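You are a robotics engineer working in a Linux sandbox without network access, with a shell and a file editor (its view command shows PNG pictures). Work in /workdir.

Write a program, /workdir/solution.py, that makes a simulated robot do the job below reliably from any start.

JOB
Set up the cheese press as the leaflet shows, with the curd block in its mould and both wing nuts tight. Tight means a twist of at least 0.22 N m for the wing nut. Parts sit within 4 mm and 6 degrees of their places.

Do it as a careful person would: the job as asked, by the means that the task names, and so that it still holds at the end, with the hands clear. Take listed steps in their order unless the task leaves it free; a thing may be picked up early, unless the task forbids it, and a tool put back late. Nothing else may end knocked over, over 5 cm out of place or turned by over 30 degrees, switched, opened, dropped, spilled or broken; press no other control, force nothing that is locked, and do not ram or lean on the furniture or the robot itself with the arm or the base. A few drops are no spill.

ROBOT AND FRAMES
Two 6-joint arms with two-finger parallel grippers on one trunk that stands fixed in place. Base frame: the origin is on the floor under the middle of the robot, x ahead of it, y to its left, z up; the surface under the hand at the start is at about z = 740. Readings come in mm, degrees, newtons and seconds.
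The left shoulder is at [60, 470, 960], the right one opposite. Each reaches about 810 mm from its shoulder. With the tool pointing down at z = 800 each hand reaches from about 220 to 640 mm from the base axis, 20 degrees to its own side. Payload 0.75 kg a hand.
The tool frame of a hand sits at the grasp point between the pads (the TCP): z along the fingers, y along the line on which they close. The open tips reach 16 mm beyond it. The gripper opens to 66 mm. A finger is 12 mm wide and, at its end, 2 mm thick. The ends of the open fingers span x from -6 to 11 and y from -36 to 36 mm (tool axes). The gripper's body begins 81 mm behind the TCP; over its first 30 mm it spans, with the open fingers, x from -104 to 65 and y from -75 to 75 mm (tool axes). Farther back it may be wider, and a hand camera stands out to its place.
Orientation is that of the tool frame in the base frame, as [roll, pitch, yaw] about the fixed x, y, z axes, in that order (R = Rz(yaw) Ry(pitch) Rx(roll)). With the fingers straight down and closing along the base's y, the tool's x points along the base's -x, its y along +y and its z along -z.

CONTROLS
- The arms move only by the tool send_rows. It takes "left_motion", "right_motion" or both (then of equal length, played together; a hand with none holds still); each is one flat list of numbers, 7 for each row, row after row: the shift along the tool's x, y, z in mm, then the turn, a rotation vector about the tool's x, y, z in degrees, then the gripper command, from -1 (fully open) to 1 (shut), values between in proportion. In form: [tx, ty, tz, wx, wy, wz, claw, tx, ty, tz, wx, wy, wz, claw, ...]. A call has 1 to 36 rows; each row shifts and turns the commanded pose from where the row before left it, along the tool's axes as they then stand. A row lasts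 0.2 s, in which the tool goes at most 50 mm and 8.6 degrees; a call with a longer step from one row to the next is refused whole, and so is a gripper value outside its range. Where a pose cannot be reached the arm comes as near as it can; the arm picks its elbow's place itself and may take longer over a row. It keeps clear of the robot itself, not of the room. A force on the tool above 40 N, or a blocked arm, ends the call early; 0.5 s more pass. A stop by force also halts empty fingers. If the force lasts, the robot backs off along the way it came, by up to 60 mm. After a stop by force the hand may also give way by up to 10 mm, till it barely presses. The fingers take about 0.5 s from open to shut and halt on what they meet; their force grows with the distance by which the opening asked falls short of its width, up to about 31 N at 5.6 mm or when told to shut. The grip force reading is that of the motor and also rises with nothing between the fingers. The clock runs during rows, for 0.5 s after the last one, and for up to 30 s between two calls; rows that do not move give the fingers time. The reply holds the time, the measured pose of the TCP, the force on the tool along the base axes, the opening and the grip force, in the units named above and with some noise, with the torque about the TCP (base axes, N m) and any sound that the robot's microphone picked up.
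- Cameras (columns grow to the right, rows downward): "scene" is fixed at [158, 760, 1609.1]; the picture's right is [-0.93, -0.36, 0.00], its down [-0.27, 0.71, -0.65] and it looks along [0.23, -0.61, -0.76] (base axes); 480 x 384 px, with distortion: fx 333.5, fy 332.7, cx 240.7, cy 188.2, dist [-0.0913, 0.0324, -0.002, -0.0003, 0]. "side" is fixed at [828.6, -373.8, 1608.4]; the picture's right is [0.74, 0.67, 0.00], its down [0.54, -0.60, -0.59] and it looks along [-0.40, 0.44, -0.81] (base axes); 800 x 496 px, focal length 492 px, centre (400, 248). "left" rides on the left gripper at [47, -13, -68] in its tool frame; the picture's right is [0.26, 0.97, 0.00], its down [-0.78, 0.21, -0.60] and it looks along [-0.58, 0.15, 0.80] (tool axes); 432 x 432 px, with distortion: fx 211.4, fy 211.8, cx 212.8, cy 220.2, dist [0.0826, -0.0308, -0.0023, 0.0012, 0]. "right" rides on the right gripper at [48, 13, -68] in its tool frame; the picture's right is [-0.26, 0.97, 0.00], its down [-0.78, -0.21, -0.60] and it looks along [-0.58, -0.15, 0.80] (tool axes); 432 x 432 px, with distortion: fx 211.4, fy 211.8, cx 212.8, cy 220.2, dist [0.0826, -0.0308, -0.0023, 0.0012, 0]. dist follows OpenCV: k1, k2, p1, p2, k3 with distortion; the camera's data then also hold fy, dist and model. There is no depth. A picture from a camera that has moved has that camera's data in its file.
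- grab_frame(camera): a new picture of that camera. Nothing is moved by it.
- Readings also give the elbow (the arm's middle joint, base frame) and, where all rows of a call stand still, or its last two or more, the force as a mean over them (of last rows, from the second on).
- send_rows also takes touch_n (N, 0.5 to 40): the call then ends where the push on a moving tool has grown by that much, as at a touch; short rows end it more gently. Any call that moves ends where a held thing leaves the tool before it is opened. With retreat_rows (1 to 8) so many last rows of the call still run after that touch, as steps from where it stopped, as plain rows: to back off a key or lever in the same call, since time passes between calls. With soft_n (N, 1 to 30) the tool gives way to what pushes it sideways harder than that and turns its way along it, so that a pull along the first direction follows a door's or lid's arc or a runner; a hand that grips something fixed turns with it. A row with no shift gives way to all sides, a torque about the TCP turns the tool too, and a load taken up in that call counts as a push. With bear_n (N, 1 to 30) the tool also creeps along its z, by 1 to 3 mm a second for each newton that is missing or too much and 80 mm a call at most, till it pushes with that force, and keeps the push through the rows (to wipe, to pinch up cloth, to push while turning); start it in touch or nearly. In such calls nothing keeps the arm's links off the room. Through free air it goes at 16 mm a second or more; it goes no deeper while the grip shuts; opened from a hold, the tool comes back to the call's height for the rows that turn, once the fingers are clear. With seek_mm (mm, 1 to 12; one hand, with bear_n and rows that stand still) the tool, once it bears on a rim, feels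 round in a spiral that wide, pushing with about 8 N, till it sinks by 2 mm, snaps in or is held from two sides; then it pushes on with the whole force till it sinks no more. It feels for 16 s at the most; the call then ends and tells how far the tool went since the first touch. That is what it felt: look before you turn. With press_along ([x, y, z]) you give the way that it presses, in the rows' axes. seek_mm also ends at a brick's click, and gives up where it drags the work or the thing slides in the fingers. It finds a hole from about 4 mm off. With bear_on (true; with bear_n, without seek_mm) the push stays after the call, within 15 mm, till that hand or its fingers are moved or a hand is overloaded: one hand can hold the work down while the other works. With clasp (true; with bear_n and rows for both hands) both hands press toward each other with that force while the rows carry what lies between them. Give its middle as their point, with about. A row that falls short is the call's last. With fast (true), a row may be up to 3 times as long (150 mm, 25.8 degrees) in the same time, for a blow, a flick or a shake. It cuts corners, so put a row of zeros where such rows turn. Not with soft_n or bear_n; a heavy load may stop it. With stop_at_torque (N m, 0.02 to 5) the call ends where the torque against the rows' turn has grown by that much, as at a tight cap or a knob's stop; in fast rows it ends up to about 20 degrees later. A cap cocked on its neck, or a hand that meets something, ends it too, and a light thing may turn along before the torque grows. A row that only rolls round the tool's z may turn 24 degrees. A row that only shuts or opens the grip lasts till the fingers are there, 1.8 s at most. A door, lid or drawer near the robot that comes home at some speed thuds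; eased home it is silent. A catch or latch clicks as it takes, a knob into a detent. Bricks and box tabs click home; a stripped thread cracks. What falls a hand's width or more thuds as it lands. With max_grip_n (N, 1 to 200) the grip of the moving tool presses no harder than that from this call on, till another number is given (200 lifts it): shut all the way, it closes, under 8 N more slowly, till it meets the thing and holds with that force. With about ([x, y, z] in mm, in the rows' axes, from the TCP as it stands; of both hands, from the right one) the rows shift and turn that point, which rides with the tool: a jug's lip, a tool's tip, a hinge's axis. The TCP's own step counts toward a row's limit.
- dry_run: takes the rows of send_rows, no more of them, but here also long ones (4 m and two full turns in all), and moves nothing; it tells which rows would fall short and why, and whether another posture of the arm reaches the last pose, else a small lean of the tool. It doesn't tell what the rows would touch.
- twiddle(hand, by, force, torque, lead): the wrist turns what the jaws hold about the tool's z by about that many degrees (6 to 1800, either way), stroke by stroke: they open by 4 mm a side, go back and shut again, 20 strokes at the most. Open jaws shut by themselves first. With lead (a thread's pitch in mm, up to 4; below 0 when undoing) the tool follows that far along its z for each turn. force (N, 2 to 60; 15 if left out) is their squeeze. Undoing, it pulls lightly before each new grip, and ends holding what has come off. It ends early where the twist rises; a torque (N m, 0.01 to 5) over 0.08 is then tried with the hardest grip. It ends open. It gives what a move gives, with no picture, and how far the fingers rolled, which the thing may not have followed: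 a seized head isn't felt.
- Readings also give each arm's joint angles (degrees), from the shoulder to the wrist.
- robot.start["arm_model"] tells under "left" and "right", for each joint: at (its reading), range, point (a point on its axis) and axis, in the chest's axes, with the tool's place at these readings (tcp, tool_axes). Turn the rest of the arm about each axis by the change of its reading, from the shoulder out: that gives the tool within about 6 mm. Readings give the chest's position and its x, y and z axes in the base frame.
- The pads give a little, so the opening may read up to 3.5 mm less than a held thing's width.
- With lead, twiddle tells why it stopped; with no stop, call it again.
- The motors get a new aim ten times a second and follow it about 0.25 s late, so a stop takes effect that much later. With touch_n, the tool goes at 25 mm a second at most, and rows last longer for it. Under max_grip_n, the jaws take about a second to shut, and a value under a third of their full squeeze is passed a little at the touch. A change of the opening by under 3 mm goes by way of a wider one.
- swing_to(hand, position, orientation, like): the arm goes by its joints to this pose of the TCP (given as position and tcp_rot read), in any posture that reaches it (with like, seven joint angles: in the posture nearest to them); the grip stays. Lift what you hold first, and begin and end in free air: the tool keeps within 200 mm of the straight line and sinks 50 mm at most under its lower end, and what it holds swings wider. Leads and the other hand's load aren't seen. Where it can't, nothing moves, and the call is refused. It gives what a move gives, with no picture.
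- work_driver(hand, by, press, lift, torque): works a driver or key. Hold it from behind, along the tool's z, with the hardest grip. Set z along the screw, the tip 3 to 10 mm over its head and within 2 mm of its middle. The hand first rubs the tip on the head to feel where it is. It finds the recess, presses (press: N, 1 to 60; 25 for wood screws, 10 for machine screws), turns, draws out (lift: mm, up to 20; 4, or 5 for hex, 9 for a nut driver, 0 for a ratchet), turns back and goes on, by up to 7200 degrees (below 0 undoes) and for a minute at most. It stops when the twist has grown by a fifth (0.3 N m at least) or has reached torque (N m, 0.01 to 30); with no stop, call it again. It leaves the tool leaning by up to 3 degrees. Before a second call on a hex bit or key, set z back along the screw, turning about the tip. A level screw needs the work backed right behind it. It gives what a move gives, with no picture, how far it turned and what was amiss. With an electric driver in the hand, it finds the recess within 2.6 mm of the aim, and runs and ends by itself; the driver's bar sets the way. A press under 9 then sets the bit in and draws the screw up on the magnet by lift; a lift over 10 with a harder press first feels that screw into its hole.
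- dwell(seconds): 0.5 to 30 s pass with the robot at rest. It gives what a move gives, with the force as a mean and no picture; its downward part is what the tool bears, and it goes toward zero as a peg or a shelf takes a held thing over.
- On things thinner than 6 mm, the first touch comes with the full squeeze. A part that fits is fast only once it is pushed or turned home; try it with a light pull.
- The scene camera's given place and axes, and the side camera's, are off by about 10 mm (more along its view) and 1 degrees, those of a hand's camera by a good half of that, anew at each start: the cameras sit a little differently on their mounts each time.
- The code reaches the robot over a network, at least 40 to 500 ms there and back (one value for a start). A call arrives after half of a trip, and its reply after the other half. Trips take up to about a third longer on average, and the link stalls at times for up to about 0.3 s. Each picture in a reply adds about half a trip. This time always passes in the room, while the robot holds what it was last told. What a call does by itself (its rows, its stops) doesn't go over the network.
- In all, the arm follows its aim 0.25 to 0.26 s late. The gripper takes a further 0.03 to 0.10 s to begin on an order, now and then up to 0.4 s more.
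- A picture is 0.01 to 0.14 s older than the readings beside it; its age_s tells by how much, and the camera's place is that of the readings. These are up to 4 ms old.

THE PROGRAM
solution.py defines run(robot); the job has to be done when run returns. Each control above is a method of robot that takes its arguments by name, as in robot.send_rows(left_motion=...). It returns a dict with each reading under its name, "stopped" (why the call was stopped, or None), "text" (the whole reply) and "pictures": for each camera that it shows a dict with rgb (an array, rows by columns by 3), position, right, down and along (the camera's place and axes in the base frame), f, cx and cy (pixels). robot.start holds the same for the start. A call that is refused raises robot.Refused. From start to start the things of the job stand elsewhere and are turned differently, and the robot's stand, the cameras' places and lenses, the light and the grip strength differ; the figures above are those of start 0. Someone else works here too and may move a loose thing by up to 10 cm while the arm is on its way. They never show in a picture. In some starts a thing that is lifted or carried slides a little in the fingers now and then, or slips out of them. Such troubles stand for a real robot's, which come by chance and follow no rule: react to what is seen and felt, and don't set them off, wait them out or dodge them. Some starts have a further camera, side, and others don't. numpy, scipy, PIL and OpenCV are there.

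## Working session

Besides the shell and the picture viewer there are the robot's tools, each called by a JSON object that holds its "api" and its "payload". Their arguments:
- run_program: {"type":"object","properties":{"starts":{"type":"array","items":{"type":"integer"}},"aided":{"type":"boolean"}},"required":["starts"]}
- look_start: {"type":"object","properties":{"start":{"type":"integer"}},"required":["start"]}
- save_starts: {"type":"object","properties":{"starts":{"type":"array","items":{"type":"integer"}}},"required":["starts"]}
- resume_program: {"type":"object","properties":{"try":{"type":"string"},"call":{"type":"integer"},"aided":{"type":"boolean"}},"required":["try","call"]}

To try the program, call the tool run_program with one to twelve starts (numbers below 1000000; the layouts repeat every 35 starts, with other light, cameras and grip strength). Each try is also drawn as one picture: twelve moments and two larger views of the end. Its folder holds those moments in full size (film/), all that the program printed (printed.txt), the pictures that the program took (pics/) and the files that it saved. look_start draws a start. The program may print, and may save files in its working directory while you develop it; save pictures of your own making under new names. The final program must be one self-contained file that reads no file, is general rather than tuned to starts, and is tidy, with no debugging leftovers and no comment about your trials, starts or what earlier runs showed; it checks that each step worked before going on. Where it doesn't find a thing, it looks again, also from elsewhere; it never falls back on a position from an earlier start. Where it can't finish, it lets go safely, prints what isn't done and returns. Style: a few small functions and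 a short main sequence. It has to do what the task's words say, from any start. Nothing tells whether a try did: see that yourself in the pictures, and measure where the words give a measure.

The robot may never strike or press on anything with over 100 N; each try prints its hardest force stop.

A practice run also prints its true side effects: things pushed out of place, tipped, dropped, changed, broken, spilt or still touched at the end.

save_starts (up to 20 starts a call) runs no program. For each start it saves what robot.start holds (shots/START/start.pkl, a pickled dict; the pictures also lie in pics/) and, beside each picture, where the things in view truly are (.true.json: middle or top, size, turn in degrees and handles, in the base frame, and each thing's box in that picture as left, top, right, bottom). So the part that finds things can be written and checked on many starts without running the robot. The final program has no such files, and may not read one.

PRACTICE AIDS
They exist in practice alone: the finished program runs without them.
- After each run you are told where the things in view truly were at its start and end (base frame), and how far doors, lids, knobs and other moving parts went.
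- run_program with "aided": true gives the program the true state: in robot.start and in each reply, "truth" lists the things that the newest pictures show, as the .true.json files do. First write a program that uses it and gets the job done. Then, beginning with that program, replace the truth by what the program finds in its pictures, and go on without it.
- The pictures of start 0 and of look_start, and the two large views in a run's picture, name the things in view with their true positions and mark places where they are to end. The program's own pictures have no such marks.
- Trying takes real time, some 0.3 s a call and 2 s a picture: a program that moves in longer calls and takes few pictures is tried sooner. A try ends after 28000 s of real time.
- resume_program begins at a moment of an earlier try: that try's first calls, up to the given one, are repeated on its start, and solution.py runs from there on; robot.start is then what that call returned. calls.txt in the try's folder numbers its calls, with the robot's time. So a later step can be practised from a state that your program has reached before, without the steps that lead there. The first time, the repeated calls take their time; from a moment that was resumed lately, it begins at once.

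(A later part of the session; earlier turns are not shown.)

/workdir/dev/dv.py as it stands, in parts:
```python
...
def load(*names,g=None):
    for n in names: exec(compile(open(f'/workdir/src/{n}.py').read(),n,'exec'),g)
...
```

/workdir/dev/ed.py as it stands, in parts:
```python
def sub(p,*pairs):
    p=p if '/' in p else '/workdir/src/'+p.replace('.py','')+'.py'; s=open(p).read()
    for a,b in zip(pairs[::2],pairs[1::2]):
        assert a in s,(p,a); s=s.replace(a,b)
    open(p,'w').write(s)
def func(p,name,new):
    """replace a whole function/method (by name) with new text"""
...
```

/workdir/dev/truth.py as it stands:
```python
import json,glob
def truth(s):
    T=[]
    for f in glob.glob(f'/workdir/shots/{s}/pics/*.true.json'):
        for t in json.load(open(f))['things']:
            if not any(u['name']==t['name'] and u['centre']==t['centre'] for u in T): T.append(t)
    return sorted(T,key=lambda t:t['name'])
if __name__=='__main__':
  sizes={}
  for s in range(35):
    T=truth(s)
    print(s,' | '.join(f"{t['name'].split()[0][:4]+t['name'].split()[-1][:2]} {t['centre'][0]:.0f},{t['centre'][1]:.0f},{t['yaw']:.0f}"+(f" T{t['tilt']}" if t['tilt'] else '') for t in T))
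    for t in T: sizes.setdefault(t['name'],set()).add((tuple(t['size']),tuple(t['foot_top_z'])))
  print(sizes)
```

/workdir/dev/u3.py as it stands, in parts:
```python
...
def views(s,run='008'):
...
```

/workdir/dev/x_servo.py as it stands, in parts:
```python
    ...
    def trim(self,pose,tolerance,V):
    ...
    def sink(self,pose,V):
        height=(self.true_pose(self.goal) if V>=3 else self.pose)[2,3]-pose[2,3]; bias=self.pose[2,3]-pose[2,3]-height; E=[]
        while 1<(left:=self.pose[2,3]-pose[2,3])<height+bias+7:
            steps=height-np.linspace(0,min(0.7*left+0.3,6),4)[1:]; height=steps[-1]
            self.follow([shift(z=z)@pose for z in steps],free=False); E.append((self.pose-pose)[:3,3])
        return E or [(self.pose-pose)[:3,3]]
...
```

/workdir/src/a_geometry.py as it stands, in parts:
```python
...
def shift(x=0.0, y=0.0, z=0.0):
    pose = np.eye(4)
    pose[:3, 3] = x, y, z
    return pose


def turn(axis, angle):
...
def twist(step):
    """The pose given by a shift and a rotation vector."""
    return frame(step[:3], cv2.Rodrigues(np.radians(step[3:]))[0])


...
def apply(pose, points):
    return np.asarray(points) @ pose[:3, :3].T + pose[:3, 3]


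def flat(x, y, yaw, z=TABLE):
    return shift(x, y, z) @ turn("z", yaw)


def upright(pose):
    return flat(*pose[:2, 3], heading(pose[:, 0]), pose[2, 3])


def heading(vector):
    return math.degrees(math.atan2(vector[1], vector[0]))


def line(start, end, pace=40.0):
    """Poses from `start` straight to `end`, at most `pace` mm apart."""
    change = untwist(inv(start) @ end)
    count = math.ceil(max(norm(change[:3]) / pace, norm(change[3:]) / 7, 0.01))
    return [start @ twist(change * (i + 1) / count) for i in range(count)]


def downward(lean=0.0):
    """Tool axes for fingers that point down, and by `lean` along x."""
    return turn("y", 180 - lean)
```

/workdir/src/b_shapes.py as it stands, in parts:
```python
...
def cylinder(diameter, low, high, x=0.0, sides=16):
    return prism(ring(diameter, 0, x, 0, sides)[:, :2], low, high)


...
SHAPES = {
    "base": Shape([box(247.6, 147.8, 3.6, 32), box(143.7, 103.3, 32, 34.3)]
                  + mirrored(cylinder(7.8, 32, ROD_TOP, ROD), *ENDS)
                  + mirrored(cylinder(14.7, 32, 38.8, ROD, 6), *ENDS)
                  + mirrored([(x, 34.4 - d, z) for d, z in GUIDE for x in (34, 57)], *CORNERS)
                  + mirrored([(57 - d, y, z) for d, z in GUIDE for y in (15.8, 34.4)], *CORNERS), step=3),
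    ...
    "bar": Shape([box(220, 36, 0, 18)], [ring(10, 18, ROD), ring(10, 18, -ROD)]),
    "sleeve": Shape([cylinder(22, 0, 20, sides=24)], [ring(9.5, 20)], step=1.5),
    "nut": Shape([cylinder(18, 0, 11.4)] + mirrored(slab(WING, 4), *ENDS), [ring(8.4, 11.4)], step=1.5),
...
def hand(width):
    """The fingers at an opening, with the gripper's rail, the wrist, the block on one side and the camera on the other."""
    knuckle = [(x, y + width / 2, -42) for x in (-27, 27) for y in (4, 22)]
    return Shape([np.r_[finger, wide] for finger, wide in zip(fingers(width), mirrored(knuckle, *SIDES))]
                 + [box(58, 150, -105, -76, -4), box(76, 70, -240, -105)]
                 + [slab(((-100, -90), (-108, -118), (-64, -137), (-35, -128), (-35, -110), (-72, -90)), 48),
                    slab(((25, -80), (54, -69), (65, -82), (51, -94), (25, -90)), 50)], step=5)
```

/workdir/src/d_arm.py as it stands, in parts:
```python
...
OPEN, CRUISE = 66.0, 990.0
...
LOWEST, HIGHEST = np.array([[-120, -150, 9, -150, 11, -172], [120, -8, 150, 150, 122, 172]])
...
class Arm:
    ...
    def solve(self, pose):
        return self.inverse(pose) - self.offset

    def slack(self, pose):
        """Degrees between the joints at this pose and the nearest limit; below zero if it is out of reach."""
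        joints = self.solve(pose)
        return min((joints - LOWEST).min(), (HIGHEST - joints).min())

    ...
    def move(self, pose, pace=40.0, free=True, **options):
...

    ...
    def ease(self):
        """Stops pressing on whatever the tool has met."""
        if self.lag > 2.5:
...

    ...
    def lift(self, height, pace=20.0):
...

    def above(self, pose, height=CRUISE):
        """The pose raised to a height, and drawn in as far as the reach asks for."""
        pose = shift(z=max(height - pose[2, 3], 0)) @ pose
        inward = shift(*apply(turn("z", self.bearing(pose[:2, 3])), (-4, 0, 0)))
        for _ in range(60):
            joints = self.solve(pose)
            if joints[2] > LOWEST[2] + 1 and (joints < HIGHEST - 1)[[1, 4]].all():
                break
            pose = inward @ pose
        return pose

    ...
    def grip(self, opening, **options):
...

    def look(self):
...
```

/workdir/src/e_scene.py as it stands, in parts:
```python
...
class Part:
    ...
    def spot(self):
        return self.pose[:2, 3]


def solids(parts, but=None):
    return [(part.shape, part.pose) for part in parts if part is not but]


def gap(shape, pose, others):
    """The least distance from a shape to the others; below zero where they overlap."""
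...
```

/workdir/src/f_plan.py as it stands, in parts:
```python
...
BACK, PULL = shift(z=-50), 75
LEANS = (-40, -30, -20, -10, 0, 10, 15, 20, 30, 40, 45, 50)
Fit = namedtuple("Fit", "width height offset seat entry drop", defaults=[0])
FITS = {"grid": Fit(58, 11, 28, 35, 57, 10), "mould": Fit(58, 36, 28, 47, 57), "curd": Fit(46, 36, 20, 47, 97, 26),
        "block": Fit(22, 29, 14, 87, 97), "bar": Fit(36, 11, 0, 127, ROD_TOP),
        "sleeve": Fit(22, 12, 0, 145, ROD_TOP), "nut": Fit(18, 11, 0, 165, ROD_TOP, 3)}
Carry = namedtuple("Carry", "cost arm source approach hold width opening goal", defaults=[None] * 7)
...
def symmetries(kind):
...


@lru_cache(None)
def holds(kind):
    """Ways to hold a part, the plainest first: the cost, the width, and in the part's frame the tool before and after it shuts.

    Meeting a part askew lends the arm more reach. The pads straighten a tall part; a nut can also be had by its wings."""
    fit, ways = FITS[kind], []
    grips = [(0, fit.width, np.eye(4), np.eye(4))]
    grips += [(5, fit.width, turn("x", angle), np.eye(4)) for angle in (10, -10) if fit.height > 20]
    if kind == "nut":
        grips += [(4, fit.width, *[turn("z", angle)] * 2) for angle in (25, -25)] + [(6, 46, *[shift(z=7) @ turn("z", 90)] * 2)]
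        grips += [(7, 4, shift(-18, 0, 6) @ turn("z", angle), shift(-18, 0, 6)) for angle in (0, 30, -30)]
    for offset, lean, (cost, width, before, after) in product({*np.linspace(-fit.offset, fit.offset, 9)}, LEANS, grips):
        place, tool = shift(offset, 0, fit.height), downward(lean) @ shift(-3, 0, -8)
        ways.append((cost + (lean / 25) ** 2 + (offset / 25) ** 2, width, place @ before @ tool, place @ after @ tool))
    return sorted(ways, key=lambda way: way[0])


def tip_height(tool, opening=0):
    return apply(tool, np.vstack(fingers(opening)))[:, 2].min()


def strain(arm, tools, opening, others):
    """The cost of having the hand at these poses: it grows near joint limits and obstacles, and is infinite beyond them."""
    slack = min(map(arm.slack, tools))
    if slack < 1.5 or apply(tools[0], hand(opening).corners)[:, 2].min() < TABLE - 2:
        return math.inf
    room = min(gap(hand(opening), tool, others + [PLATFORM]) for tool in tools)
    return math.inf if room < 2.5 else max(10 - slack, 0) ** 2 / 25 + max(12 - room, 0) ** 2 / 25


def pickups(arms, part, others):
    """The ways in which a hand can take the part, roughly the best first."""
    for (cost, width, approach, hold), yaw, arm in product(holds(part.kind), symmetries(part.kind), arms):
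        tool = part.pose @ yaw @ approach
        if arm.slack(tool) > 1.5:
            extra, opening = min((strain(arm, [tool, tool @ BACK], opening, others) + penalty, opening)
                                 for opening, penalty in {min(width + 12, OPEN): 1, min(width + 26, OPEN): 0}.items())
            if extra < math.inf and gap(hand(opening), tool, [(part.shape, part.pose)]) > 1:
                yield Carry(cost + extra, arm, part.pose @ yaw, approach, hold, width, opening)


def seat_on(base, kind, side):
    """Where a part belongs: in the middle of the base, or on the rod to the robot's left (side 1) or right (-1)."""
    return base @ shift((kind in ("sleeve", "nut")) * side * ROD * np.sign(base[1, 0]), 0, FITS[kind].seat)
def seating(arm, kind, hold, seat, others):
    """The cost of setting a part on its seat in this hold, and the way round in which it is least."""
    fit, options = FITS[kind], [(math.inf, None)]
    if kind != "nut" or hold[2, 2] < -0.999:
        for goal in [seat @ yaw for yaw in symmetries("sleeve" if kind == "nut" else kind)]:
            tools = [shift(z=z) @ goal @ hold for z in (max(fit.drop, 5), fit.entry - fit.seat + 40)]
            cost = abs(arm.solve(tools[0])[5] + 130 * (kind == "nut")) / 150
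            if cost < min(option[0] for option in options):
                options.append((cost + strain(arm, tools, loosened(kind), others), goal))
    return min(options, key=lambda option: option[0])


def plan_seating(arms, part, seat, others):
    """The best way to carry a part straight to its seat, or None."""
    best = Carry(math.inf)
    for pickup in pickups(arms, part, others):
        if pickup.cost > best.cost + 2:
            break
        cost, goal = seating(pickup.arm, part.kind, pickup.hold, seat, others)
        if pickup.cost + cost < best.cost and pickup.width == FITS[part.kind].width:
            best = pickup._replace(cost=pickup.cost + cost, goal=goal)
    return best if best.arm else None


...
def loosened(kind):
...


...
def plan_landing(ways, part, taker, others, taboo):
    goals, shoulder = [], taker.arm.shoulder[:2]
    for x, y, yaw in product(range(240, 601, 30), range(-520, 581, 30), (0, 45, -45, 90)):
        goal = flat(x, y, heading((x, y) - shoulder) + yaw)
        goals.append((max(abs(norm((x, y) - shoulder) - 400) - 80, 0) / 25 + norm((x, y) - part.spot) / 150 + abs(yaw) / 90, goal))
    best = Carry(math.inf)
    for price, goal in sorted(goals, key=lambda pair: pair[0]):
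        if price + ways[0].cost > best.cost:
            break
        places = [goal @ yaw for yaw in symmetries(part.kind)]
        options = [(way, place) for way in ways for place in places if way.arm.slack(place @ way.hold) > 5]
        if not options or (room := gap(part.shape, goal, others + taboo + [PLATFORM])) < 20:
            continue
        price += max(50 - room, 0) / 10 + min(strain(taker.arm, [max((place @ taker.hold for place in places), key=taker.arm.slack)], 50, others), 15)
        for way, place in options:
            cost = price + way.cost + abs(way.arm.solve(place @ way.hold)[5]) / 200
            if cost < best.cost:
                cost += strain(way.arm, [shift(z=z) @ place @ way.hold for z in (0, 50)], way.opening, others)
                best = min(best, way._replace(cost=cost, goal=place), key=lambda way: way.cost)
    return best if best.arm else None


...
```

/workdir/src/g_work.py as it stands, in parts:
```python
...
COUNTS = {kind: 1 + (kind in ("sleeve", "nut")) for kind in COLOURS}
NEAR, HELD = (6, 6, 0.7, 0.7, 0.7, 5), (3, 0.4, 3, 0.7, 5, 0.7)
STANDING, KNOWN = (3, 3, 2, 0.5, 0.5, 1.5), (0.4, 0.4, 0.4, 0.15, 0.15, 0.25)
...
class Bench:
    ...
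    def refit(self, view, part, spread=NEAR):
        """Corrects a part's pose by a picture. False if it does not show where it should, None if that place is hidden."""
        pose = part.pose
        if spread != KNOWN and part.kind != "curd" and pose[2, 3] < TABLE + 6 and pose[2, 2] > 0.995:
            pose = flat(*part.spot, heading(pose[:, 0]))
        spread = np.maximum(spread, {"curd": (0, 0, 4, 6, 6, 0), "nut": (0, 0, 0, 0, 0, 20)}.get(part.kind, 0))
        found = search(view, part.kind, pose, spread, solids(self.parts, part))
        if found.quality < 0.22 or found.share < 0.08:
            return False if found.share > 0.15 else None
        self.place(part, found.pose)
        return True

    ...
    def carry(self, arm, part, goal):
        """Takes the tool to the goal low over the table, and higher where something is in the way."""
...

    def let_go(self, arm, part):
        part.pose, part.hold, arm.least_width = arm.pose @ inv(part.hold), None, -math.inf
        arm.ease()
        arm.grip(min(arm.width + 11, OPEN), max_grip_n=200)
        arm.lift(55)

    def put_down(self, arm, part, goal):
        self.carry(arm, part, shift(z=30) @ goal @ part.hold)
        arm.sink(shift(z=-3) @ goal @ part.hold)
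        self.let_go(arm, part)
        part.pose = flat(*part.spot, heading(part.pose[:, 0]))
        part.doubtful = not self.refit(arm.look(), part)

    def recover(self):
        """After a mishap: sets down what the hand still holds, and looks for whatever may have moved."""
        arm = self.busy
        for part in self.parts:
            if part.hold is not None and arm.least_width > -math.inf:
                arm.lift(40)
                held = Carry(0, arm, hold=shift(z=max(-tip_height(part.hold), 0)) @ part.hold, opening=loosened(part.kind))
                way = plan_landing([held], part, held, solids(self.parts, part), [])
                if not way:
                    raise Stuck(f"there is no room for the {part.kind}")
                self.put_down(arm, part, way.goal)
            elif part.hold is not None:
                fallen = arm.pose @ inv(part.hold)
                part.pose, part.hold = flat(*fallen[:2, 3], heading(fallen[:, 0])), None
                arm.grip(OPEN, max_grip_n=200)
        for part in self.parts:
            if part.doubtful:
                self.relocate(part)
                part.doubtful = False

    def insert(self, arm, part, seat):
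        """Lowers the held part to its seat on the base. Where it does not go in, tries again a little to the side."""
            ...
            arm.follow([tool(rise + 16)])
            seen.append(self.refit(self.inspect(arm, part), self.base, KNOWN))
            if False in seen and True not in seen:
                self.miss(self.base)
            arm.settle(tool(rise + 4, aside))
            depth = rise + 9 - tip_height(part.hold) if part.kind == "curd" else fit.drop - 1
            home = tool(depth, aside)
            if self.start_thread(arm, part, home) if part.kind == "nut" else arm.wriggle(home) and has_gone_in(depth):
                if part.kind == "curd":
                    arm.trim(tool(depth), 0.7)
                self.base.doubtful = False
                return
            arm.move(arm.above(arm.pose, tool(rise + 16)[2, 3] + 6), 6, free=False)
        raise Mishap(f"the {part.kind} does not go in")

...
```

```bash
cd /workdir; cat dev/x_common.py dev/build.sh dev/mm.sh dev/ed.py dev/vm.py dev/errs.py; cat dev/dv.py
```

```text
# ---- dev helpers
import sys,pickle,os,time,functools,traceback
np.set_printoptions(suppress=True,linewidth=200,precision=1)
def desc(T): return '(%.0f,%.0f,%.0f|%.0f t%.0f)'%(*T[:3,3],heading(T[:,0]),np.degrees(np.arccos(min(1,abs(T[2,2])))))
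def vec(v): return '['+' '.join('%.1f'%x for x in v)+']'
_log=open('trace.txt','w',buffering=1); _d=[0]; _calls=[0]; _pics=[]
def log(*a): print('%4d'%_calls[0],' '*_d[0],*a,file=_log)
def fmt(x):
    if isinstance(x,Part): return x.kind+desc(x.pose)
    if isinstance(x,Arm): return x.side[0].upper()
    if isinstance(x,Carry): return f'{x.arm.side[0].upper()}{np.degrees(np.arccos(min(1,-x.hold[2,2]))):.0f} c{x.cost:.1f} ->'+desc(x.goal)
    if isinstance(x,Tow): return f'{x.arm.side[0].upper()} c{x.cost:.1f} ->'+desc(x.track[-1])
    if isinstance(x,np.ndarray): return desc(x) if x.shape==(4,4) else vec(x)
    if isinstance(x,(View,list,tuple,dict)): return ''
    return getattr(x,'__name__',None) or str(x)
def traced(cls,name,quiet=False):
    f=getattr(cls,name)
    @functools.wraps(f)
    def g(self,*a,**k):
        if name=='persist': save(self,'state_%d.pkl'%_calls[0])
        log(name,*[fmt(x) for x in a if not quiet]); _d[0]+=1
        try: r=f(self,*a,**k)
        except Exception as e:
            if not hasattr(e,'seen'): e.seen=1; log('!!',type(e).__name__,str(e)[:150],'' if isinstance(e,(Mishap,Stuck)) else traceback.format_exc())
            raise
        finally: _d[0]-=1
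        if r is False: log(name,'FAILED')
        if name=='relocate': log(' at',fmt(a[0]),[(t['centre'],t['yaw'],t['tilt']) for k,t in _pics[-1].truth if k==a[0].kind])
        if name=='survey': log(*[fmt(p) for p in self.parts],*[vec(a.offset) for a in self.arms])
        return r
    setattr(cls,name,g)
for n in ('persist','survey','relocate','pick','tow','draw_near','withdraw','stand_up'):
    if hasattr(Bench,n): traced(Bench,n)
for n in ('put_down','insert','start_thread','straddle','tighten'): traced(Bench,n,True)
def _wrap(cls,name,after):
    f=getattr(cls,name)
    def g(self,*a,**k):
        r=f(self,*a,**k); after(self,r,*a,**k); return r
    setattr(cls,name,g)
def _read(self,r,reply):
    if reply is not self.robot.start: _calls[0]+=1
    self.reply=reply
    if 'sound' in reply and reply['sound'] or 'icrophone' in reply['text']: log('SOUND',reply.get('sound'),reply['text'][-200:])
    if self.stopped: log('STOP',self.side,(reply['stopped'] or [l for l in reply['text'].split('\n') if 'out of reach' in l][0])[:150])
_wrap(Arm,'read',_read)
_KIND={'press base':'base','drain grid':'grid','cheese mould':'mould','curd block':'curd','press block':'block','cross bar':'bar','spacer sleeve':'sleeve','wing nut':'nut','curd board':'board','leaflet':'leaflet'}
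_MID=dict(base=87.5,grid=6,mould=25,curd=20,block=20,bar=9,sleeve=10,nut=12,board=6,leaflet=130)
class _Spy:
    def __init__(s,r): s.r=r; s.reply={}
    def grab_frame(s,**k): s.reply=s.r.grab_frame(**k); return s.reply
_look0=Arm.look
def _look(self):
    r=self.robot; self.robot=s=_Spy(r)
    try: v=_look0(self)
    finally: self.robot=r
    _calls[0]+=1; v.n=_calls[0]; v.items=[]; v.truth=[(_KIND.get(t['name']),t) for t in s.reply.get('truth',[])]; _pics.append(v); return v
Arm.look=_look
def true_rel(view,kind,pose,base):
    T=[t for k,t in view.truth if k==kind]; B=[t for k,t in view.truth if k=='base']
    if not T or not B: return ''
    mid=apply(pose,(0,0,_MID[kind])); t=min(T,key=lambda t:norm(t['centre']-mid)); b=B[0]
    yaw=min((b['yaw']+d for d in(0,180)),key=lambda y:abs((y-heading(base[:,0])+180)%360-180))
    tr=apply(inv(flat(*b['centre'][:2],yaw)),t['centre']); be=apply(inv(base),mid)
    return 'true'+vec(tr-(0,0,_MID[kind]))+' y%d t%d'%((t['yaw']-yaw+90)%180-90,t['tilt'])+' err'+vec(be-tr)
def spy(name,label):
    f=getattr(Bench,name)
    def g(self,view,part,*a,**k):
        p=part.pose; q=[]; global sight; s0=sight
        def s1(*a,**k): r=s0(*a,**k); q.append((a[1],r)); return r
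        sight=s1
        try: r=f(self,view,part,*a,**k)
        finally:
            sight=s0; b=max((s for k,s in q if k==part.kind),key=lambda s:s.quality)
            if name=='is_seated': p=self.base.pose@a[0]
            H=[h for h in self.parts if h.hold is not None]
            x=true_rel(view,part.kind,b.pose,self.base.pose) if name=='is_seated' else true_rel(view,H[0].kind,H[0].pose,self.base.pose) if H and part.kind=='base' else ''
            log(label,part.kind,vec(untwist(inv(p)@b.pose)),'q%.2f sh%.2f'%(b.quality,b.share),x); view.items.append((part.kind,b.pose))
        if r is not None and not r: log('MISS',[(t['centre'],t['yaw'],t['tilt']) for k,t in view.truth if k==part.kind])
        return r
    setattr(Bench,name,g)
spy('refit','see'); spy('is_seated','CHECK'); spy('sight_nut','NUT')
_inspect=Bench.inspect
def inspect(self,arm,part):
    h=part.hold; q=[]; f0=View.fit
    def f1(*a,**k): r=f0(*a,**k); q.append(r); return r
    View.fit=f1
    try: return _inspect(self,arm,part)
    finally:
        View.fit=f0; log('held',vec(untwist(h@inv(part.hold))),'w',arm.width,'q%.2f'%max([s.quality for s in q if s.pose is part.pose]+[0]),true_rel(_pics[-1],part.kind,part.pose,self.base.pose)); _pics[-1].items.append((part.kind,part.pose))
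Bench.inspect=inspect
def F(a): return vec(a.reply[a.side+'_wrist_force'])
def _trim(self,r,pose,tolerance):
    if tolerance<.55 or norm((self.pose-pose)[:2,3])>tolerance: log('trimmed',vec(self.pose[:3,3]-pose[:3,3]))
_wrap(Arm,'trim',_trim)
_wrap(Arm,'align',lambda self,r: log('aligned',self.aligned,vec(self.goal-self.joints),vec(self.sag)))
_wrap(Arm,'sink',lambda self,r,pose: log('sunk',vec(self.pose[:3,3]-pose[:3,3]),'F',F(self)))
def st(a): return 'j6 %.1f '%a.joints[5]+vec(a.pose[:3,3])+' F'+F(a)+' M%.2f lag %.1f w%.1f'%(a.torque[2],(a.aim-a.joints)[5],a.width)
_wrap(Bench,'advance',lambda self,r,nut,*b,**k: log('roll %.0f'%nut.turned,st(nut.arm)))
def _fol(self,r,poses,free=True,**k):
    f=sys._getframe(2).f_code.co_name; g=sys._getframe(3).f_code.co_name
    if f in('tighten','wriggle','start_thread') or g=='start_thread' and f=='move': log(' ',f[:5],st(self))
_wrap(Arm,'follow',_fol)
def dump():
    pickle.dump([dict(n=v.n,rgb=v.rgb,f=v.focal[0],fy=v.focal[1],cx=v.centre[0],cy=v.centre[1],dist=v.dist,pose=v.pose,blind=v.blind>.1,items=v.items,truth=v.truth,side=v.arm.side,joints=v.joints) for v in _pics if hasattr(v,'rgb')],open('views.pkl','wb'))
def save(b,name):
    pickle.dump(([{k:v for k,v in vars(a).items() if k not in('robot','reply')} for a in b.arms],[{k:(b.arms.index(v) if k=='arm' else v) for k,v in vars(p).items() if k not in('shape','sightings')} for p in b.parts],b.arms.index(b.busy)),open(name,'wb'))
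def restore(robot,name):
    A,P,i=pickle.load(open(name,'rb')); b=Bench.__new__(Bench); b.robot=robot; b.arms=[]; b.parts=[]
    for d in A: a=Arm.__new__(Arm); vars(a).update(d); a.robot=robot; a.read(robot.start); b.arms.append(a)
    for d in P:
        q=Part(d['kind'],d['pose']); vars(q).update(d); b.parts.append(q)
        if 'arm' in d: q.arm=b.arms[d['arm']]
    b.busy=b.arms[i]; return b
_run=run
def run(robot):
    try: _run(robot)
    finally: log('cpu %.0f'%time.process_time()); dump()
#!/bin/bash
# build.sh [extra files...] -> solution.py
cd /workdir; cat src/a_geometry.py src/b_shapes.py src/c_view.py src/d_arm.py src/e_scene.py src/f_plan.py src/g_work.py "$@" > solution.py; python3 -c "import ast;ast.parse(open('solution.py').read())"
#!/bin/bash
# mm.sh starts... : mock on two cores, compact output
cd /workdir; a=(); b=(); i=0; for s in "$@"; do if ((i++%2)); then b+=($s); else a+=($s); fi; done
timeout 570 python3 dev/mock1.py ${a[@]} > /tmp/m0.txt 2>&1 & : > /tmp/m1.txt; [ -n "$b" ] && timeout 570 python3 dev/mock1.py ${b[@]} > /tmp/m1.txt 2>&1; wait
cat /tmp/m0.txt /tmp/m1.txt | uniq | sed 's/The press is set up./ok/; s/Not done.*//; s/Trying again/T/' | paste -sd' ' | sed 's/} /}\n/g; s/\.0//g' | tr -s ' ' | sort -n | cut -c1-170
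def sub(p,*pairs):
    p=p if '/' in p else '/workdir/src/'+p.replace('.py','')+'.py'; s=open(p).read()
    for a,b in zip(pairs[::2],pairs[1::2]):
        assert a in s,(p,a); s=s.replace(a,b)
    open(p,'w').write(s)
def func(p,name,new):
    """replace a whole function/method (by name) with new text"""
    import re
    p=p if '/' in p else '/workdir/src/'+p.replace('.py','')+'.py'; s=open(p).read()
    m=re.search(r'^( *)(?:@[^\n]*\n *)*def '+name+r'\(',s,re.M); assert m,name
    d=s.index('def '+name+'(',m.start()); ind=len(m.group(1))
    e=re.compile(r'\n+(?= {0,%d}\S)'%ind).search(s,d); end=e.start() if e else len(s.rstrip('\n'))
    open(p,'w').write(s[:m.start()]+new.strip('\n')+s[end:])
# vm.py run:n run:n ... [-z] [-m] : overlays (and masks) of traced pictures from several runs -> view/a.png
import sys; sys.path.insert(0,'dev')
from dv import *
ims=[]; opt=[a for a in sys.argv[1:] if a[0]=='-']; cache={}
for a in sys.argv[1:]:
    if a[0]=='-': continue
    r,n=a.split(':')
    if r not in cache: cache[r]={d['n']:d for d in pickle.load(open(f'runs/{r.split("_")[0]}_start{r.split("_")[1]}/views.pkl','rb'))}
    for k in n.split(','):
        d=cache[r][int(k)]; v=View(d); v.pose=d['pose']; v.blind=d['blind'].astype(np.float32)
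        if '-m' in opt:
            m=v.mask(d['items'][0][0])>0; v.rgb=v.rgb.copy(); v.rgb[m]=(v.rgb[m]*.5+(0,0,127)).astype(np.uint8)
        ims.append(draw(v,[(SHAPES[k],p,(0,255,0) if i==0 else (255,0,255)) for i,(k,p) in enumerate(d['items']) if '-n' not in opt],size=320 if '-s' in opt else 432,zoom='-z' in opt,label=a.split(':')[0]+':'+k,blind=False))
mosaic(ims,min(len(ims),4 if len(ims)!=6 else 3))
import sys,glob,re
for f in sorted(sum((glob.glob(f'runs/{r}*/trace.txt') for r in sys.argv[1:]),[])):
    print(f.split('/')[1]); row=None
    for l in open(f):
        if m:=re.search(r'pick (\w+)\(.*?\) (\w+)',l): name=m[1][:5]+' '+m[2]
        if ' insert' in l:
            if row: print(' ',*row)
            row=[name]
        if row and (m:=re.search(r'(held|see base|CHECK).* (true.*) err\[(.*)\]',l)):
            row.append(m[1][0]+'['+' '.join('%.0f'%float(x) for x in m[3].split()).replace('-0','0')+']'+(' '+m[2] if m[1]=='CHECK' else ''))
        if row and 'wrigg' in l: row.append('w')
        if row and '!!' in l: row.append('!!')
    print(' ',*row)
import pickle,glob,sys,time,json
import numpy as np
np.set_printoptions(suppress=True,linewidth=200,precision=2)
def load(*names,g=None):
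    for n in names: exec(compile(open(f'/workdir/src/{n}.py').read(),n,'exec'),g)
load('a_geometry','b_shapes','c_view',g=globals())
def mosaic(ims,n,f='/workdir/view/a.png'):
    ims=list(ims)
    while len(ims)%n: ims.append(ims[0]*0)
    cv2.imwrite(f,np.vstack([np.hstack(ims[i:i+n]) for i in range(0,len(ims),n)]))
def draw(v,items,size=432,zoom=False,label='',blind=True):
    P=[(v.outline(s,T)[1],c) for s,T,c in items]; c=np.array([215.5,215.5]); r=216
    if zoom and sum(len(p) for p,_ in P):
        uv=np.vstack([p for p,_ in P]); c=(uv.min(0)+uv.max(0))/2; r=np.ptp(uv,axis=0).max()/2+10
    s=size/2/r; M=np.array([[-s,0,size/2+s*c[0]],[0,-s,size/2+s*c[1]]])
    im=v.rgb[...,::-1].copy()
    if blind: im[...,2]=np.clip(im[...,2]+40*v.blind,0,255)
    im=cv2.warpAffine(im,M,(size,size),flags=cv2.INTER_CUBIC if s>=1 else cv2.INTER_AREA)
    for p,col in P:
        for u in p: cv2.circle(im,tuple(((M@np.r_[u,1])*8).round().astype(int).tolist()),5,col,-1,cv2.LINE_AA,3)
    cv2.putText(im,label,(3,size-6),0,.45,(0,0,255),1,cv2.LINE_AA)
    return im
def toolpose(r,h): return frame(r[h+'_position'],Rotation.from_euler('xyz',r[h+'_tcp_rot'],degrees=True).as_matrix())
def truth(s):
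    T=[]
    for f in glob.glob(f'/workdir/shots/{s%35}/pics/*.true.json'):
        for t in json.load(open(f))['things']:
            if not any(u['name']==t['name'] and u['centre']==t['centre'] for u in T): T.append(t)
    K={'press base':'base','drain grid':'grid','cheese mould':'mould','curd block':'curd','press block':'block','cross bar':'bar','spacer sleeve':'sleeve','wing nut':'nut','curd board':'board','leaflet':'leaflet'}
    return [(K[t['name']],t) for t in T]
```

```bash
cd /workdir; cat dev/mock1.py; python3 - <<'E'
import pickle,sys
V=pickle.load(open('runs/029_start42/views.pkl','rb'))
seen=set()
for v in V:
    for k,t in v['truth']:
        if t['tilt']>5 and (k,t['tilt']) not in seen and k in('nut','block'): seen.add((k,t['tilt'])); print(v['n'],t)
E
grep -l "left the fingers" runs/*/trace.txt | wc -l; ls runs | wc -l; for f in runs/02[1-9]*/trace.txt; do echo -n "$(echo $f | cut -d/ -f2 | sed 's/_start/_/'):$(grep -c 'left the fingers' $f)/$(grep -c ' pick ' $f) "; done
```

```text
# ideal-robot smoke test of the whole logic on true layouts: mock1.py 0 1 2
import sys,os; os.environ['OMP_NUM_THREADS']='1'; sys.path.insert(0,'/workdir/dev')
from truth import truth as _T
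os.makedirs('/tmp/mock%s'%sys.argv[1],exist_ok=True); os.chdir('/tmp/mock%s'%sys.argv[1])
exec(open('/workdir/solution.py').read().split('# ---- dev helpers')[0])
NAMES={'cheese mould':'mould','cross bar':'bar','curd block':'curd','curd board':'board','drain grid':'grid','press base':'base','press block':'block','spacer sleeve':'sleeve','wing nut':'nut'}
FRICTION*=0; SAG*=0; find_mount=lambda p,n,w:n; calibrate=lambda *a:None
class V:
    def agreement(s,*a): return 1
    def fit(s,shape,start,spread,*a): return Sighting(min((W.held[0].pose@y for y in symmetries(W.held[0].kind)),key=lambda x:norm(x-start)),1,1,None)
def look(a): v=V(); v.arm,v.joints=a,a.joints; return v
Arm.look=look; View=V
def sight(view,kind,pose,spread,others,prior=None):
    t=min((p for p in W.parts if p.kind==kind),key=lambda p:norm(p.pose[:3,3]-pose[:3,3]))
    return Sighting(min((t.pose@y for y in symmetries(kind)),key=lambda x:norm(x-pose)),float(norm(t.pose[:3,3]-pose[:3,3])<15),1,None)
def find(views,kind,known,count=1,spread=None):
    return [Part(kind,p.pose) for p in W.parts if p.kind==kind and not any(k.kind==kind and norm(k.spot-p.spot)<10 for k in known)][:count]
exec('# ---- dev helpers'+open('/workdir/dev/x_common.py').read().split('# ---- dev helpers')[1])
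class World:
    class Refused(Exception): pass
    def __init__(s,n):
        s.start=pickle.load(open(f'/workdir/shots/{n}/start.pkl','rb')); s.r={k:v for k,v in s.start.items() if k not in('pictures',)}
        s.parts=[Part(NAMES[t['name']],flat(*t['centre'][:2],t['yaw']+90*(t['name']=='curd board'),t['centre'][2]-20 if t['name']=='curd block' else TABLE)) for t in _T(n) if t['name'] in NAMES]
        s.base=[p for p in s.parts if p.kind=='base'][0]; s.A={h:Arm(s,h) for h in('left','right')}; s.cmd={h:a.pose for h,a in s.A.items()}; s.held=None; s.rows=0; s.hits={}
    def swing_to(s,hand,position,orientation,like): s.cmd[hand]=frame(position,Rotation.from_euler('xyz',orientation,degrees=True).as_matrix()); return dict(s.r,stopped=None)
    def send_rows(s,left_motion=None,right_motion=None,**k):
        h='left' if left_motion else 'right'; R=np.reshape(left_motion or right_motion,(-1,7)); assert len(R)<=36; a=s.A[h]; r=s.r=dict(s.r,stopped=None); s.rows+=len(R)+2.5; M=0.03; Fz=0
        for row in R:
            assert norm(row[:3])<=50 and abs(row[6])<=1 and norm(row[3:6])<=(24 if not row[:5].any() else 8.6),row
            old=s.cmd[h]; T=s.cmd[h]=old@twist(row[:6]); op=(1-row[6])*33; w=op; pad=apply(T,(3,0,8)); dyaw=(heading(old[:,1])-heading(T[:,1])+180)%360-180
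            if a.slack(T)<-6: s.hits['limit '+vec(a.solve(T)//10*10)]=_calls[0]
            if op<1 and not s.held and r[h+'_grip_width']>1:
                for p in s.parts:
                    if p.kind!='board' and p.shape.distances(apply(inv(p.pose)@T,[(3,y,z) for y in range(-30,31,2) for z in(4,8,12)])).min()<0: s.held=(p,inv(T)@p.pose,h)
            if s.held and s.held[2]==h:
                p,rel,_=s.held; w=8 if p is s.base else FITS[p.kind].width-1 if p.kind!='nut' or abs(rel[:3,3]@rel[:3,0])<12 else 4
                if op>1:
                    s.held=None; w=op
                    if p is not s.base and not hasattr(p,'turned'): p.pose=flat(*p.spot,heading(p.pose[:,0]),TABLE+(FITS[p.kind].seat if norm(p.spot-s.base.spot)<(92 if p.kind in('nut','sleeve') else 5) and p.pose[2,3]>770 else 0))
                elif p is s.base:
                    rear=max(rods(p.pose),key=lambda x:norm(x-pad[:2])); spot=pad[:2]; rear=spot+(rear-spot)*176/norm(rear-spot); p.pose=flat(*(spot+rear)/2,heading(spot-rear))
                elif hasattr(p,'turned'):
                    p.turned+=dyaw; p.pose=p.pose@shift(z=-dyaw*PITCH/360)@turn('z',-dyaw); T=T.copy(); z=T[2,3]; T[:3,3]=(p.pose@inv(rel))[:3,3]; Fz=2*(T[2,3]-z); M+=max(p.turned-2000,0)*.01
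                    if M>k.get('stop_at_torque',9): r['stopped']='torque'; s.cmd[h]=T; break
                else:
                    p.pose=T@rel
                    if p.kind=='nut' and 905<p.pose[2,3]<912 and min(norm(rods(s.base.pose)-p.spot,axis=1))<2: p.turned=0
                    g=min((gap(p.shape,p.pose,solids([o])),o.kind) for o in s.parts if o is not p)
                    if g[0]<-2 and not(norm(p.spot-s.base.spot)<6 or min(norm(rods(s.base.pose)-p.spot,axis=1))<6): s.hits[p.kind+' hits '+g[1]]=_calls[0]
            elif 20<op<30 and (N:=[p for p in s.parts if hasattr(p,'turned') and norm(p.pose[:3,3]-pad)<15]):
                p=N[0]; rel=(heading(p.pose[:,0])-heading(T[:,0])+90)%180-90
                if rel>52: p.turned+=rel-52; p.pose=p.pose@shift(z=-(rel-52)*PITCH/360)@turn('z',52-rel)
                M=.03+max(p.turned-2000,0)*.01*(rel>50)
                if M>k.get('stop_at_torque',9): r['stopped']='torque'; break
                continue
            elif op<1 and T[2,3]<775:
                p=min((p for p in s.parts if p.kind in FITS),key=lambda p:gap(hand(0),T,solids([p]))); p.pose=shift(*(T-old)[:2,3])@p.pose
            if T[2,3]<960 and op>1 or s.held:
                g=min((gap(hand(round(w)),T,solids([o])),o.kind) for o in s.parts if not s.held or o is not s.held[0])
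                if g[0]<-2: s.hits['hand hits '+g[1]]=_calls[0]
        r.update({h+'_position':T[:3,3],h+'_tcp_rot':Rotation.from_matrix(T[:3,:3]).as_euler('xyz',degrees=True),h+'_grip_width':w,h+'_wrist_torque':[0,0,M],h+'_wrist_force':[0,0,Fz]}); return r
for n in sys.argv[1:]:
    W=World(n); _calls[0]=0; _log=open(f'/tmp/mock_{n}.txt','w',buffering=1); t=time.time(); print(n,end=' '); _run(W)
    tr=open(f'/tmp/mock_{n}.txt').read(); print('   calls',_calls[0],'sim %.0f cpu %.0f'%(W.rows*.2,time.time()-t),'picks',tr.count(' pick '),'tows',tr.count(' tow '),'pulls',tr.count(' draw_near '),W.hits,flush=True)
91 {'name': 'wing nut', 'centre': [425.0, -237.0, 748.0], 'size': [46.0, 18.0, 24.0], 'yaw': 66.0, 'tilt': 119, 'foot_top_z': [734.0, 761.0]}
7
62
021_0:0/11 021_13:0/27 021_18:0/26 021_20:0/15 021_26:0/7 021_32:1/10 021_4:1/15 021_7:0/13 022_32:0/6 022_6:0/8 022_8:0/7 022_9:1/6 023_1:1/16 023_10:0/0 023_11:0/11 023_2:0/22 023_3:0/14 023_5:0/16 024_3:0/0 025_10:0/11 025_12:0/12 025_14:0/13 025_15:0/14 025_2:0/13 025_5:2/18 026_14:0/0 027_14:0/1 028_14:0/0 029_39:1/3 029_41:0/12 029_42:3/10 029_43:0/12 029_44:0/10 
```

```bash
cd /workdir; cp -r src /tmp/src_ctx8_start; python3 - <<'E'
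import sys; sys.path.insert(0,'dev')
from ed import *
sub('b_shapes','cylinder(22, 0, 20, sides=24)','cylinder(21.1, 0, 20, sides=24)','\n\n\n\n@lru_cache','\n\n\n@lru_cache')
sub('d_arm','''        """Degrees between the joints at this pose and the nearest limit; below zero if it is out of reach."""
        joints = self.solve(pose)
        return min((joints - LOWEST).min(), (HIGHEST - joints).min())''','''        """Degrees between the joints at this pose and the nearest limit. A nearly straight elbow is unsteady and counts less."""
        joints = self.solve(pose)
        return min(((joints - LOWEST) / (1, 1, 2, 1, 1, 1)).min(), (HIGHEST - joints).min())''',
'joints[2] > LOWEST[2] + 1 and','joints[2] > LOWEST[2] + 6 and')
sub('a_geometry','''def line(start''','''def tilt(axis):
    """Degrees between an axis and the vertical."""
    return math.degrees(math.atan2(norm(axis[:2]), axis[2]))


def line(start''')
sub('e_scene','''        return self.pose[:2, 3]

''','''        return self.pose[:2, 3]

    @property
    def upset(self):
        return tilt(self.pose[:, 2]) > 25

''')
sub('f_plan','"sleeve": Fit(22,','"sleeve": Fit(21,','LEANS = (-40, -30, -20, -10, 0, 10, 15, 20, 30, 40, 45, 50)','LEANS = (*range(-100, 101, 10), 15, 45, -45)')
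func('f_plan','holds','''
@lru_cache(None)
def holds(kind):
    """Ways to hold a part, the plainest first: the cost, the width, and in the part's frame the tool before and after it shuts.

    Meeting a part askew lends the arm more reach, and the pads straighten a tall part. A nut can also be had by its wings,
    and a part that has fallen on its side by its top and bottom."""
    fit, ways = FITS[kind], []
    grips = [(0, fit.width, np.eye(4), np.eye(4))]
    grips += [(5, fit.width, turn("x", angle), np.eye(4)) for angle in (10, -10) if fit.height > 20]
    if kind == "nut":
        grips += [(4, fit.width, *[turn("z", angle)] * 2) for angle in (25, -25)] + [(6, 46, *[shift(z=z) @ turn("z", 90)] * 2) for z in (7, 3)]
        grips += [(7, 4, shift(-18, 0, 6) @ turn("z", angle), shift(-18, 0, 6)) for angle in (0, 30, -30)]
    else:
        _, edge, top = SHAPES[kind].solids[0].max(0)
        grips += [(3, top, *[shift(0, edge - 5, top / 2 - fit.height) @ turn("x", -90)] * 2)]
    for offset, lean, (cost, width, before, after) in product({*np.linspace(-fit.offset, fit.offset, 9)}, LEANS, grips):
        place, tool = shift(offset, 0, fit.height), downward(lean) @ shift(-3, 0, -8)
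        ways.append((cost + (lean / 35) ** 2 + (offset / 25) ** 2, width, place @ before @ tool, place @ after @ tool))
    return sorted(ways, key=lambda way: way[0])


def equivalents(part):
    """The poses in which a part fills the same space."""
    flips = [np.eye(4)] + [shift(z=part.shape.corners[:, 2].max()) @ turn("x", 180)] * (part.kind not in ("block", "nut"))
    return [part.pose @ flip @ yaw for flip in flips for yaw in symmetries(part.kind)]


def landing(kind, hold):
    """The tool over the spot where it lets go. A part held from its side is left on its edge, so that it falls upright."""
    lean, pose = tilt(-hold[:, 2]), np.eye(4)
    if lean > 52:
        axis = np.cross(hold[:3, 2], (0, 0, -1))
        pose = twist(np.r_[0, 0, 0, axis / norm(axis) * min(lean - 45, 36)])
    tool = shift(z=-apply(pose, SHAPES[kind].corners)[:, 2].min()) @ pose @ hold
    return shift(z=max(-tip_height(tool), 0)) @ tool
''')
func('f_plan','pickups','''
def pickups(arms, part, others):
    """The ways in which a hand can take the part, roughly the best first."""
    ways = [(cost + (tilt(-(source @ hold)[:, 2]) / 35) ** 2, source, *rest, hold)
            for (cost, *rest, hold), source in product(holds(part.kind), equivalents(part)) if source[2] @ hold[:, 2] < -0.6]
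    for (cost, source, width, approach, hold), arm in product(sorted(ways, key=lambda way: way[0]), arms):
        tool = source @ approach
        if arm.slack(tool) > 1.5 and hold[2, 2] < 0.2:
            extra, opening = min((strain(arm, [tool, tool @ BACK], opening, others) + penalty, opening)
                                 for opening, penalty in {min(width + 12, OPEN): 1, min(width + 26, OPEN): 0}.items())
            if extra < math.inf and gap(hand(opening), tool, solids([part])) > 1 and gap(hand(width), tool, others) > -1:
                yield Carry(cost + extra, arm, source, approach, hold, width, opening)
''')
sub('f_plan','''    if kind != "nut" or hold[2, 2] < -0.999:''','''    if tilt(-hold[:, 2]) < (2 if kind == "nut" else 52):''',
'''    for pickup in pickups(arms, part, others):
        if pickup.cost > best.cost + 2:''','''    for pickup in pickups(arms, part, others):
        if pickup.cost > best.cost + 2 or part.upset:''',
'''    goals, shoulder = [], taker.arm.shoulder[:2]
''','''    goals, shoulder = [], taker.arm.shoulder[:2]
    landings = [(way, landing(part.kind, way.hold)) for way in ways]
''',
'''[(way, place) for way in ways for place in places if way.arm.slack(place @ way.hold) > 5]''','''[(way, place, place @ tool) for way, tool in landings for place in places if way.arm.slack(place @ tool) > 5]''',
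'''        for way, place in options:
            cost = price + way.cost + abs(way.arm.solve(place @ way.hold)[5]) / 200''','''        for way, place, tool in options:
            cost = price + way.cost + abs(way.arm.solve(tool)[5]) / 200''',
'[shift(z=z) @ place @ way.hold for z in (0, 50)], way.opening, others)','[tool, shift(z=50) @ tool], min(way.width + 12, OPEN), others)')
func('g_work','let_go','''
    def let_go(self, arm, part):
        part.pose, part.hold, arm.least_width = arm.pose @ inv(part.hold), None, -math.inf
        arm.ease()
        opening = min(arm.width + 11, OPEN)
        arm.grip(opening, max_grip_n=200)
        if part.kind == "curd" and arm.width < opening - 3:  # the fingertips have met the mould's walls
            arm.grip(arm.width - 2)
            arm.lift(12, 4)
            arm.grip(opening)
        if tilt(part.pose[:, 2]) > 8:
            arm.move(arm.pose @ shift(z=-25), 6, free=False)
        arm.lift(55)
''')
func('g_work','put_down','''
    def put_down(self, arm, part, goal):
        tool = goal @ landing(part.kind, part.hold)
        self.carry(arm, part, shift(z=30) @ tool)
        arm.sink(shift(z=-3) @ tool)
        self.let_go(arm, part)
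        was_level, part.pose = tilt(part.pose[:, 2]) < 8, flat(*part.spot, heading(part.pose[:, 0]))
        part.doubtful = not (was_level and self.refit(arm.look(), part))
''')
sub('g_work','''hold=shift(z=max(-tip_height(part.hold), 0)) @ part.hold, opening=loosened(part.kind))''','''hold=part.hold, width=round(arm.width))''',
'''                if part.kind == "curd":
                    arm.trim(tool(depth), 0.7)
''','''                if part.kind == "curd":
                    arm.trim(tool(depth), 0.7)
                    if arm.pose[2, 3] < tool(depth - 3)[2, 3]:
                        arm.move(tool(depth + 1), 2, free=False)
''',
'''        spread = np.maximum(spread, {"curd": (0, 0, 4, 6, 6, 0), "nut": (0, 0, 0, 0, 0, 20)}.get(part.kind, 0))''',
'''        elif spread != KNOWN and part.kind != "base" and pose[2, 2] < 0.995:
            spread = ASKEW
        spread = np.maximum(spread, {"curd": (0, 0, 4, 6, 6, 0), "nut": (0, 0, 0, 0, 0, 20)}.get(part.kind, 0))''',
'NEAR, HELD = (6, 6, 0.7, 0.7, 0.7, 5), (3, 0.4, 3, 0.7, 5, 0.7)','NEAR, ASKEW, HELD = (6, 6, 0.7, 0.7, 0.7, 5), (3, 3, 3, 3, 3, 3), (3, 0.4, 3, 0.7, 5, 0.7)')
E
dev/build.sh; time dev/mm.sh 0 1 2 3 4 5 6 7 8 9 10 11 12 13 14 15 16 17
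```

```text
0 ok calls 555 sim 774 cpu 21 picks 11 tows 2 pulls 0 {}
1 ok calls 564 sim 735 cpu 18 picks 12 tows 2 pulls 0 {'curd hits board': 194}
2 ok calls 569 sim 777 cpu 21 picks 12 tows 2 pulls 0 {}
3 ok calls 585 sim 788 cpu 21 picks 13 tows 2 pulls 0 {}
4 ok calls 542 sim 711 cpu 14 picks 10 tows 2 pulls 1 {}
5 ok calls 590 sim 806 cpu 24 picks 13 tows 2 pulls 0 {}
6 ok calls 545 sim 715 cpu 23 picks 11 tows 2 pulls 0 {}
7 ok calls 619 sim 819 cpu 30 picks 13 tows 2 pulls 2 {'curd hits grid': 37}
8 ok calls 528 sim 700 cpu 18 picks 10 tows 2 pulls 0 {}
9 ok calls 551 sim 739 cpu 20 picks 11 tows 2 pulls 0 {}
10 ok calls 558 sim 730 cpu 15 picks 10 tows 2 pulls 2 {}
11 ok calls 531 sim 715 cpu 21 picks 10 tows 2 pulls 0 {}
12 ok calls 563 sim 752 cpu 17 picks 11 tows 2 pulls 1 {}
13 ok calls 583 sim 780 cpu 20 picks 13 tows 2 pulls 0 {}
14 ok calls 548 sim 726 cpu 14 picks 11 tows 2 pulls 0 {}
15 ok calls 546 sim 733 cpu 17 picks 11 tows 2 pulls 0 {}
16 ok calls 623 sim 844 cpu 20 picks 14 tows 2 pulls 1 {'curd hits grid': 37}
17 ok calls 601 sim 794 cpu 15 picks 13 tows 2 pulls 1 {'curd hits grid': 37}
real	3m5.710s
user	4m12.131s
sys	1m33.627s
```

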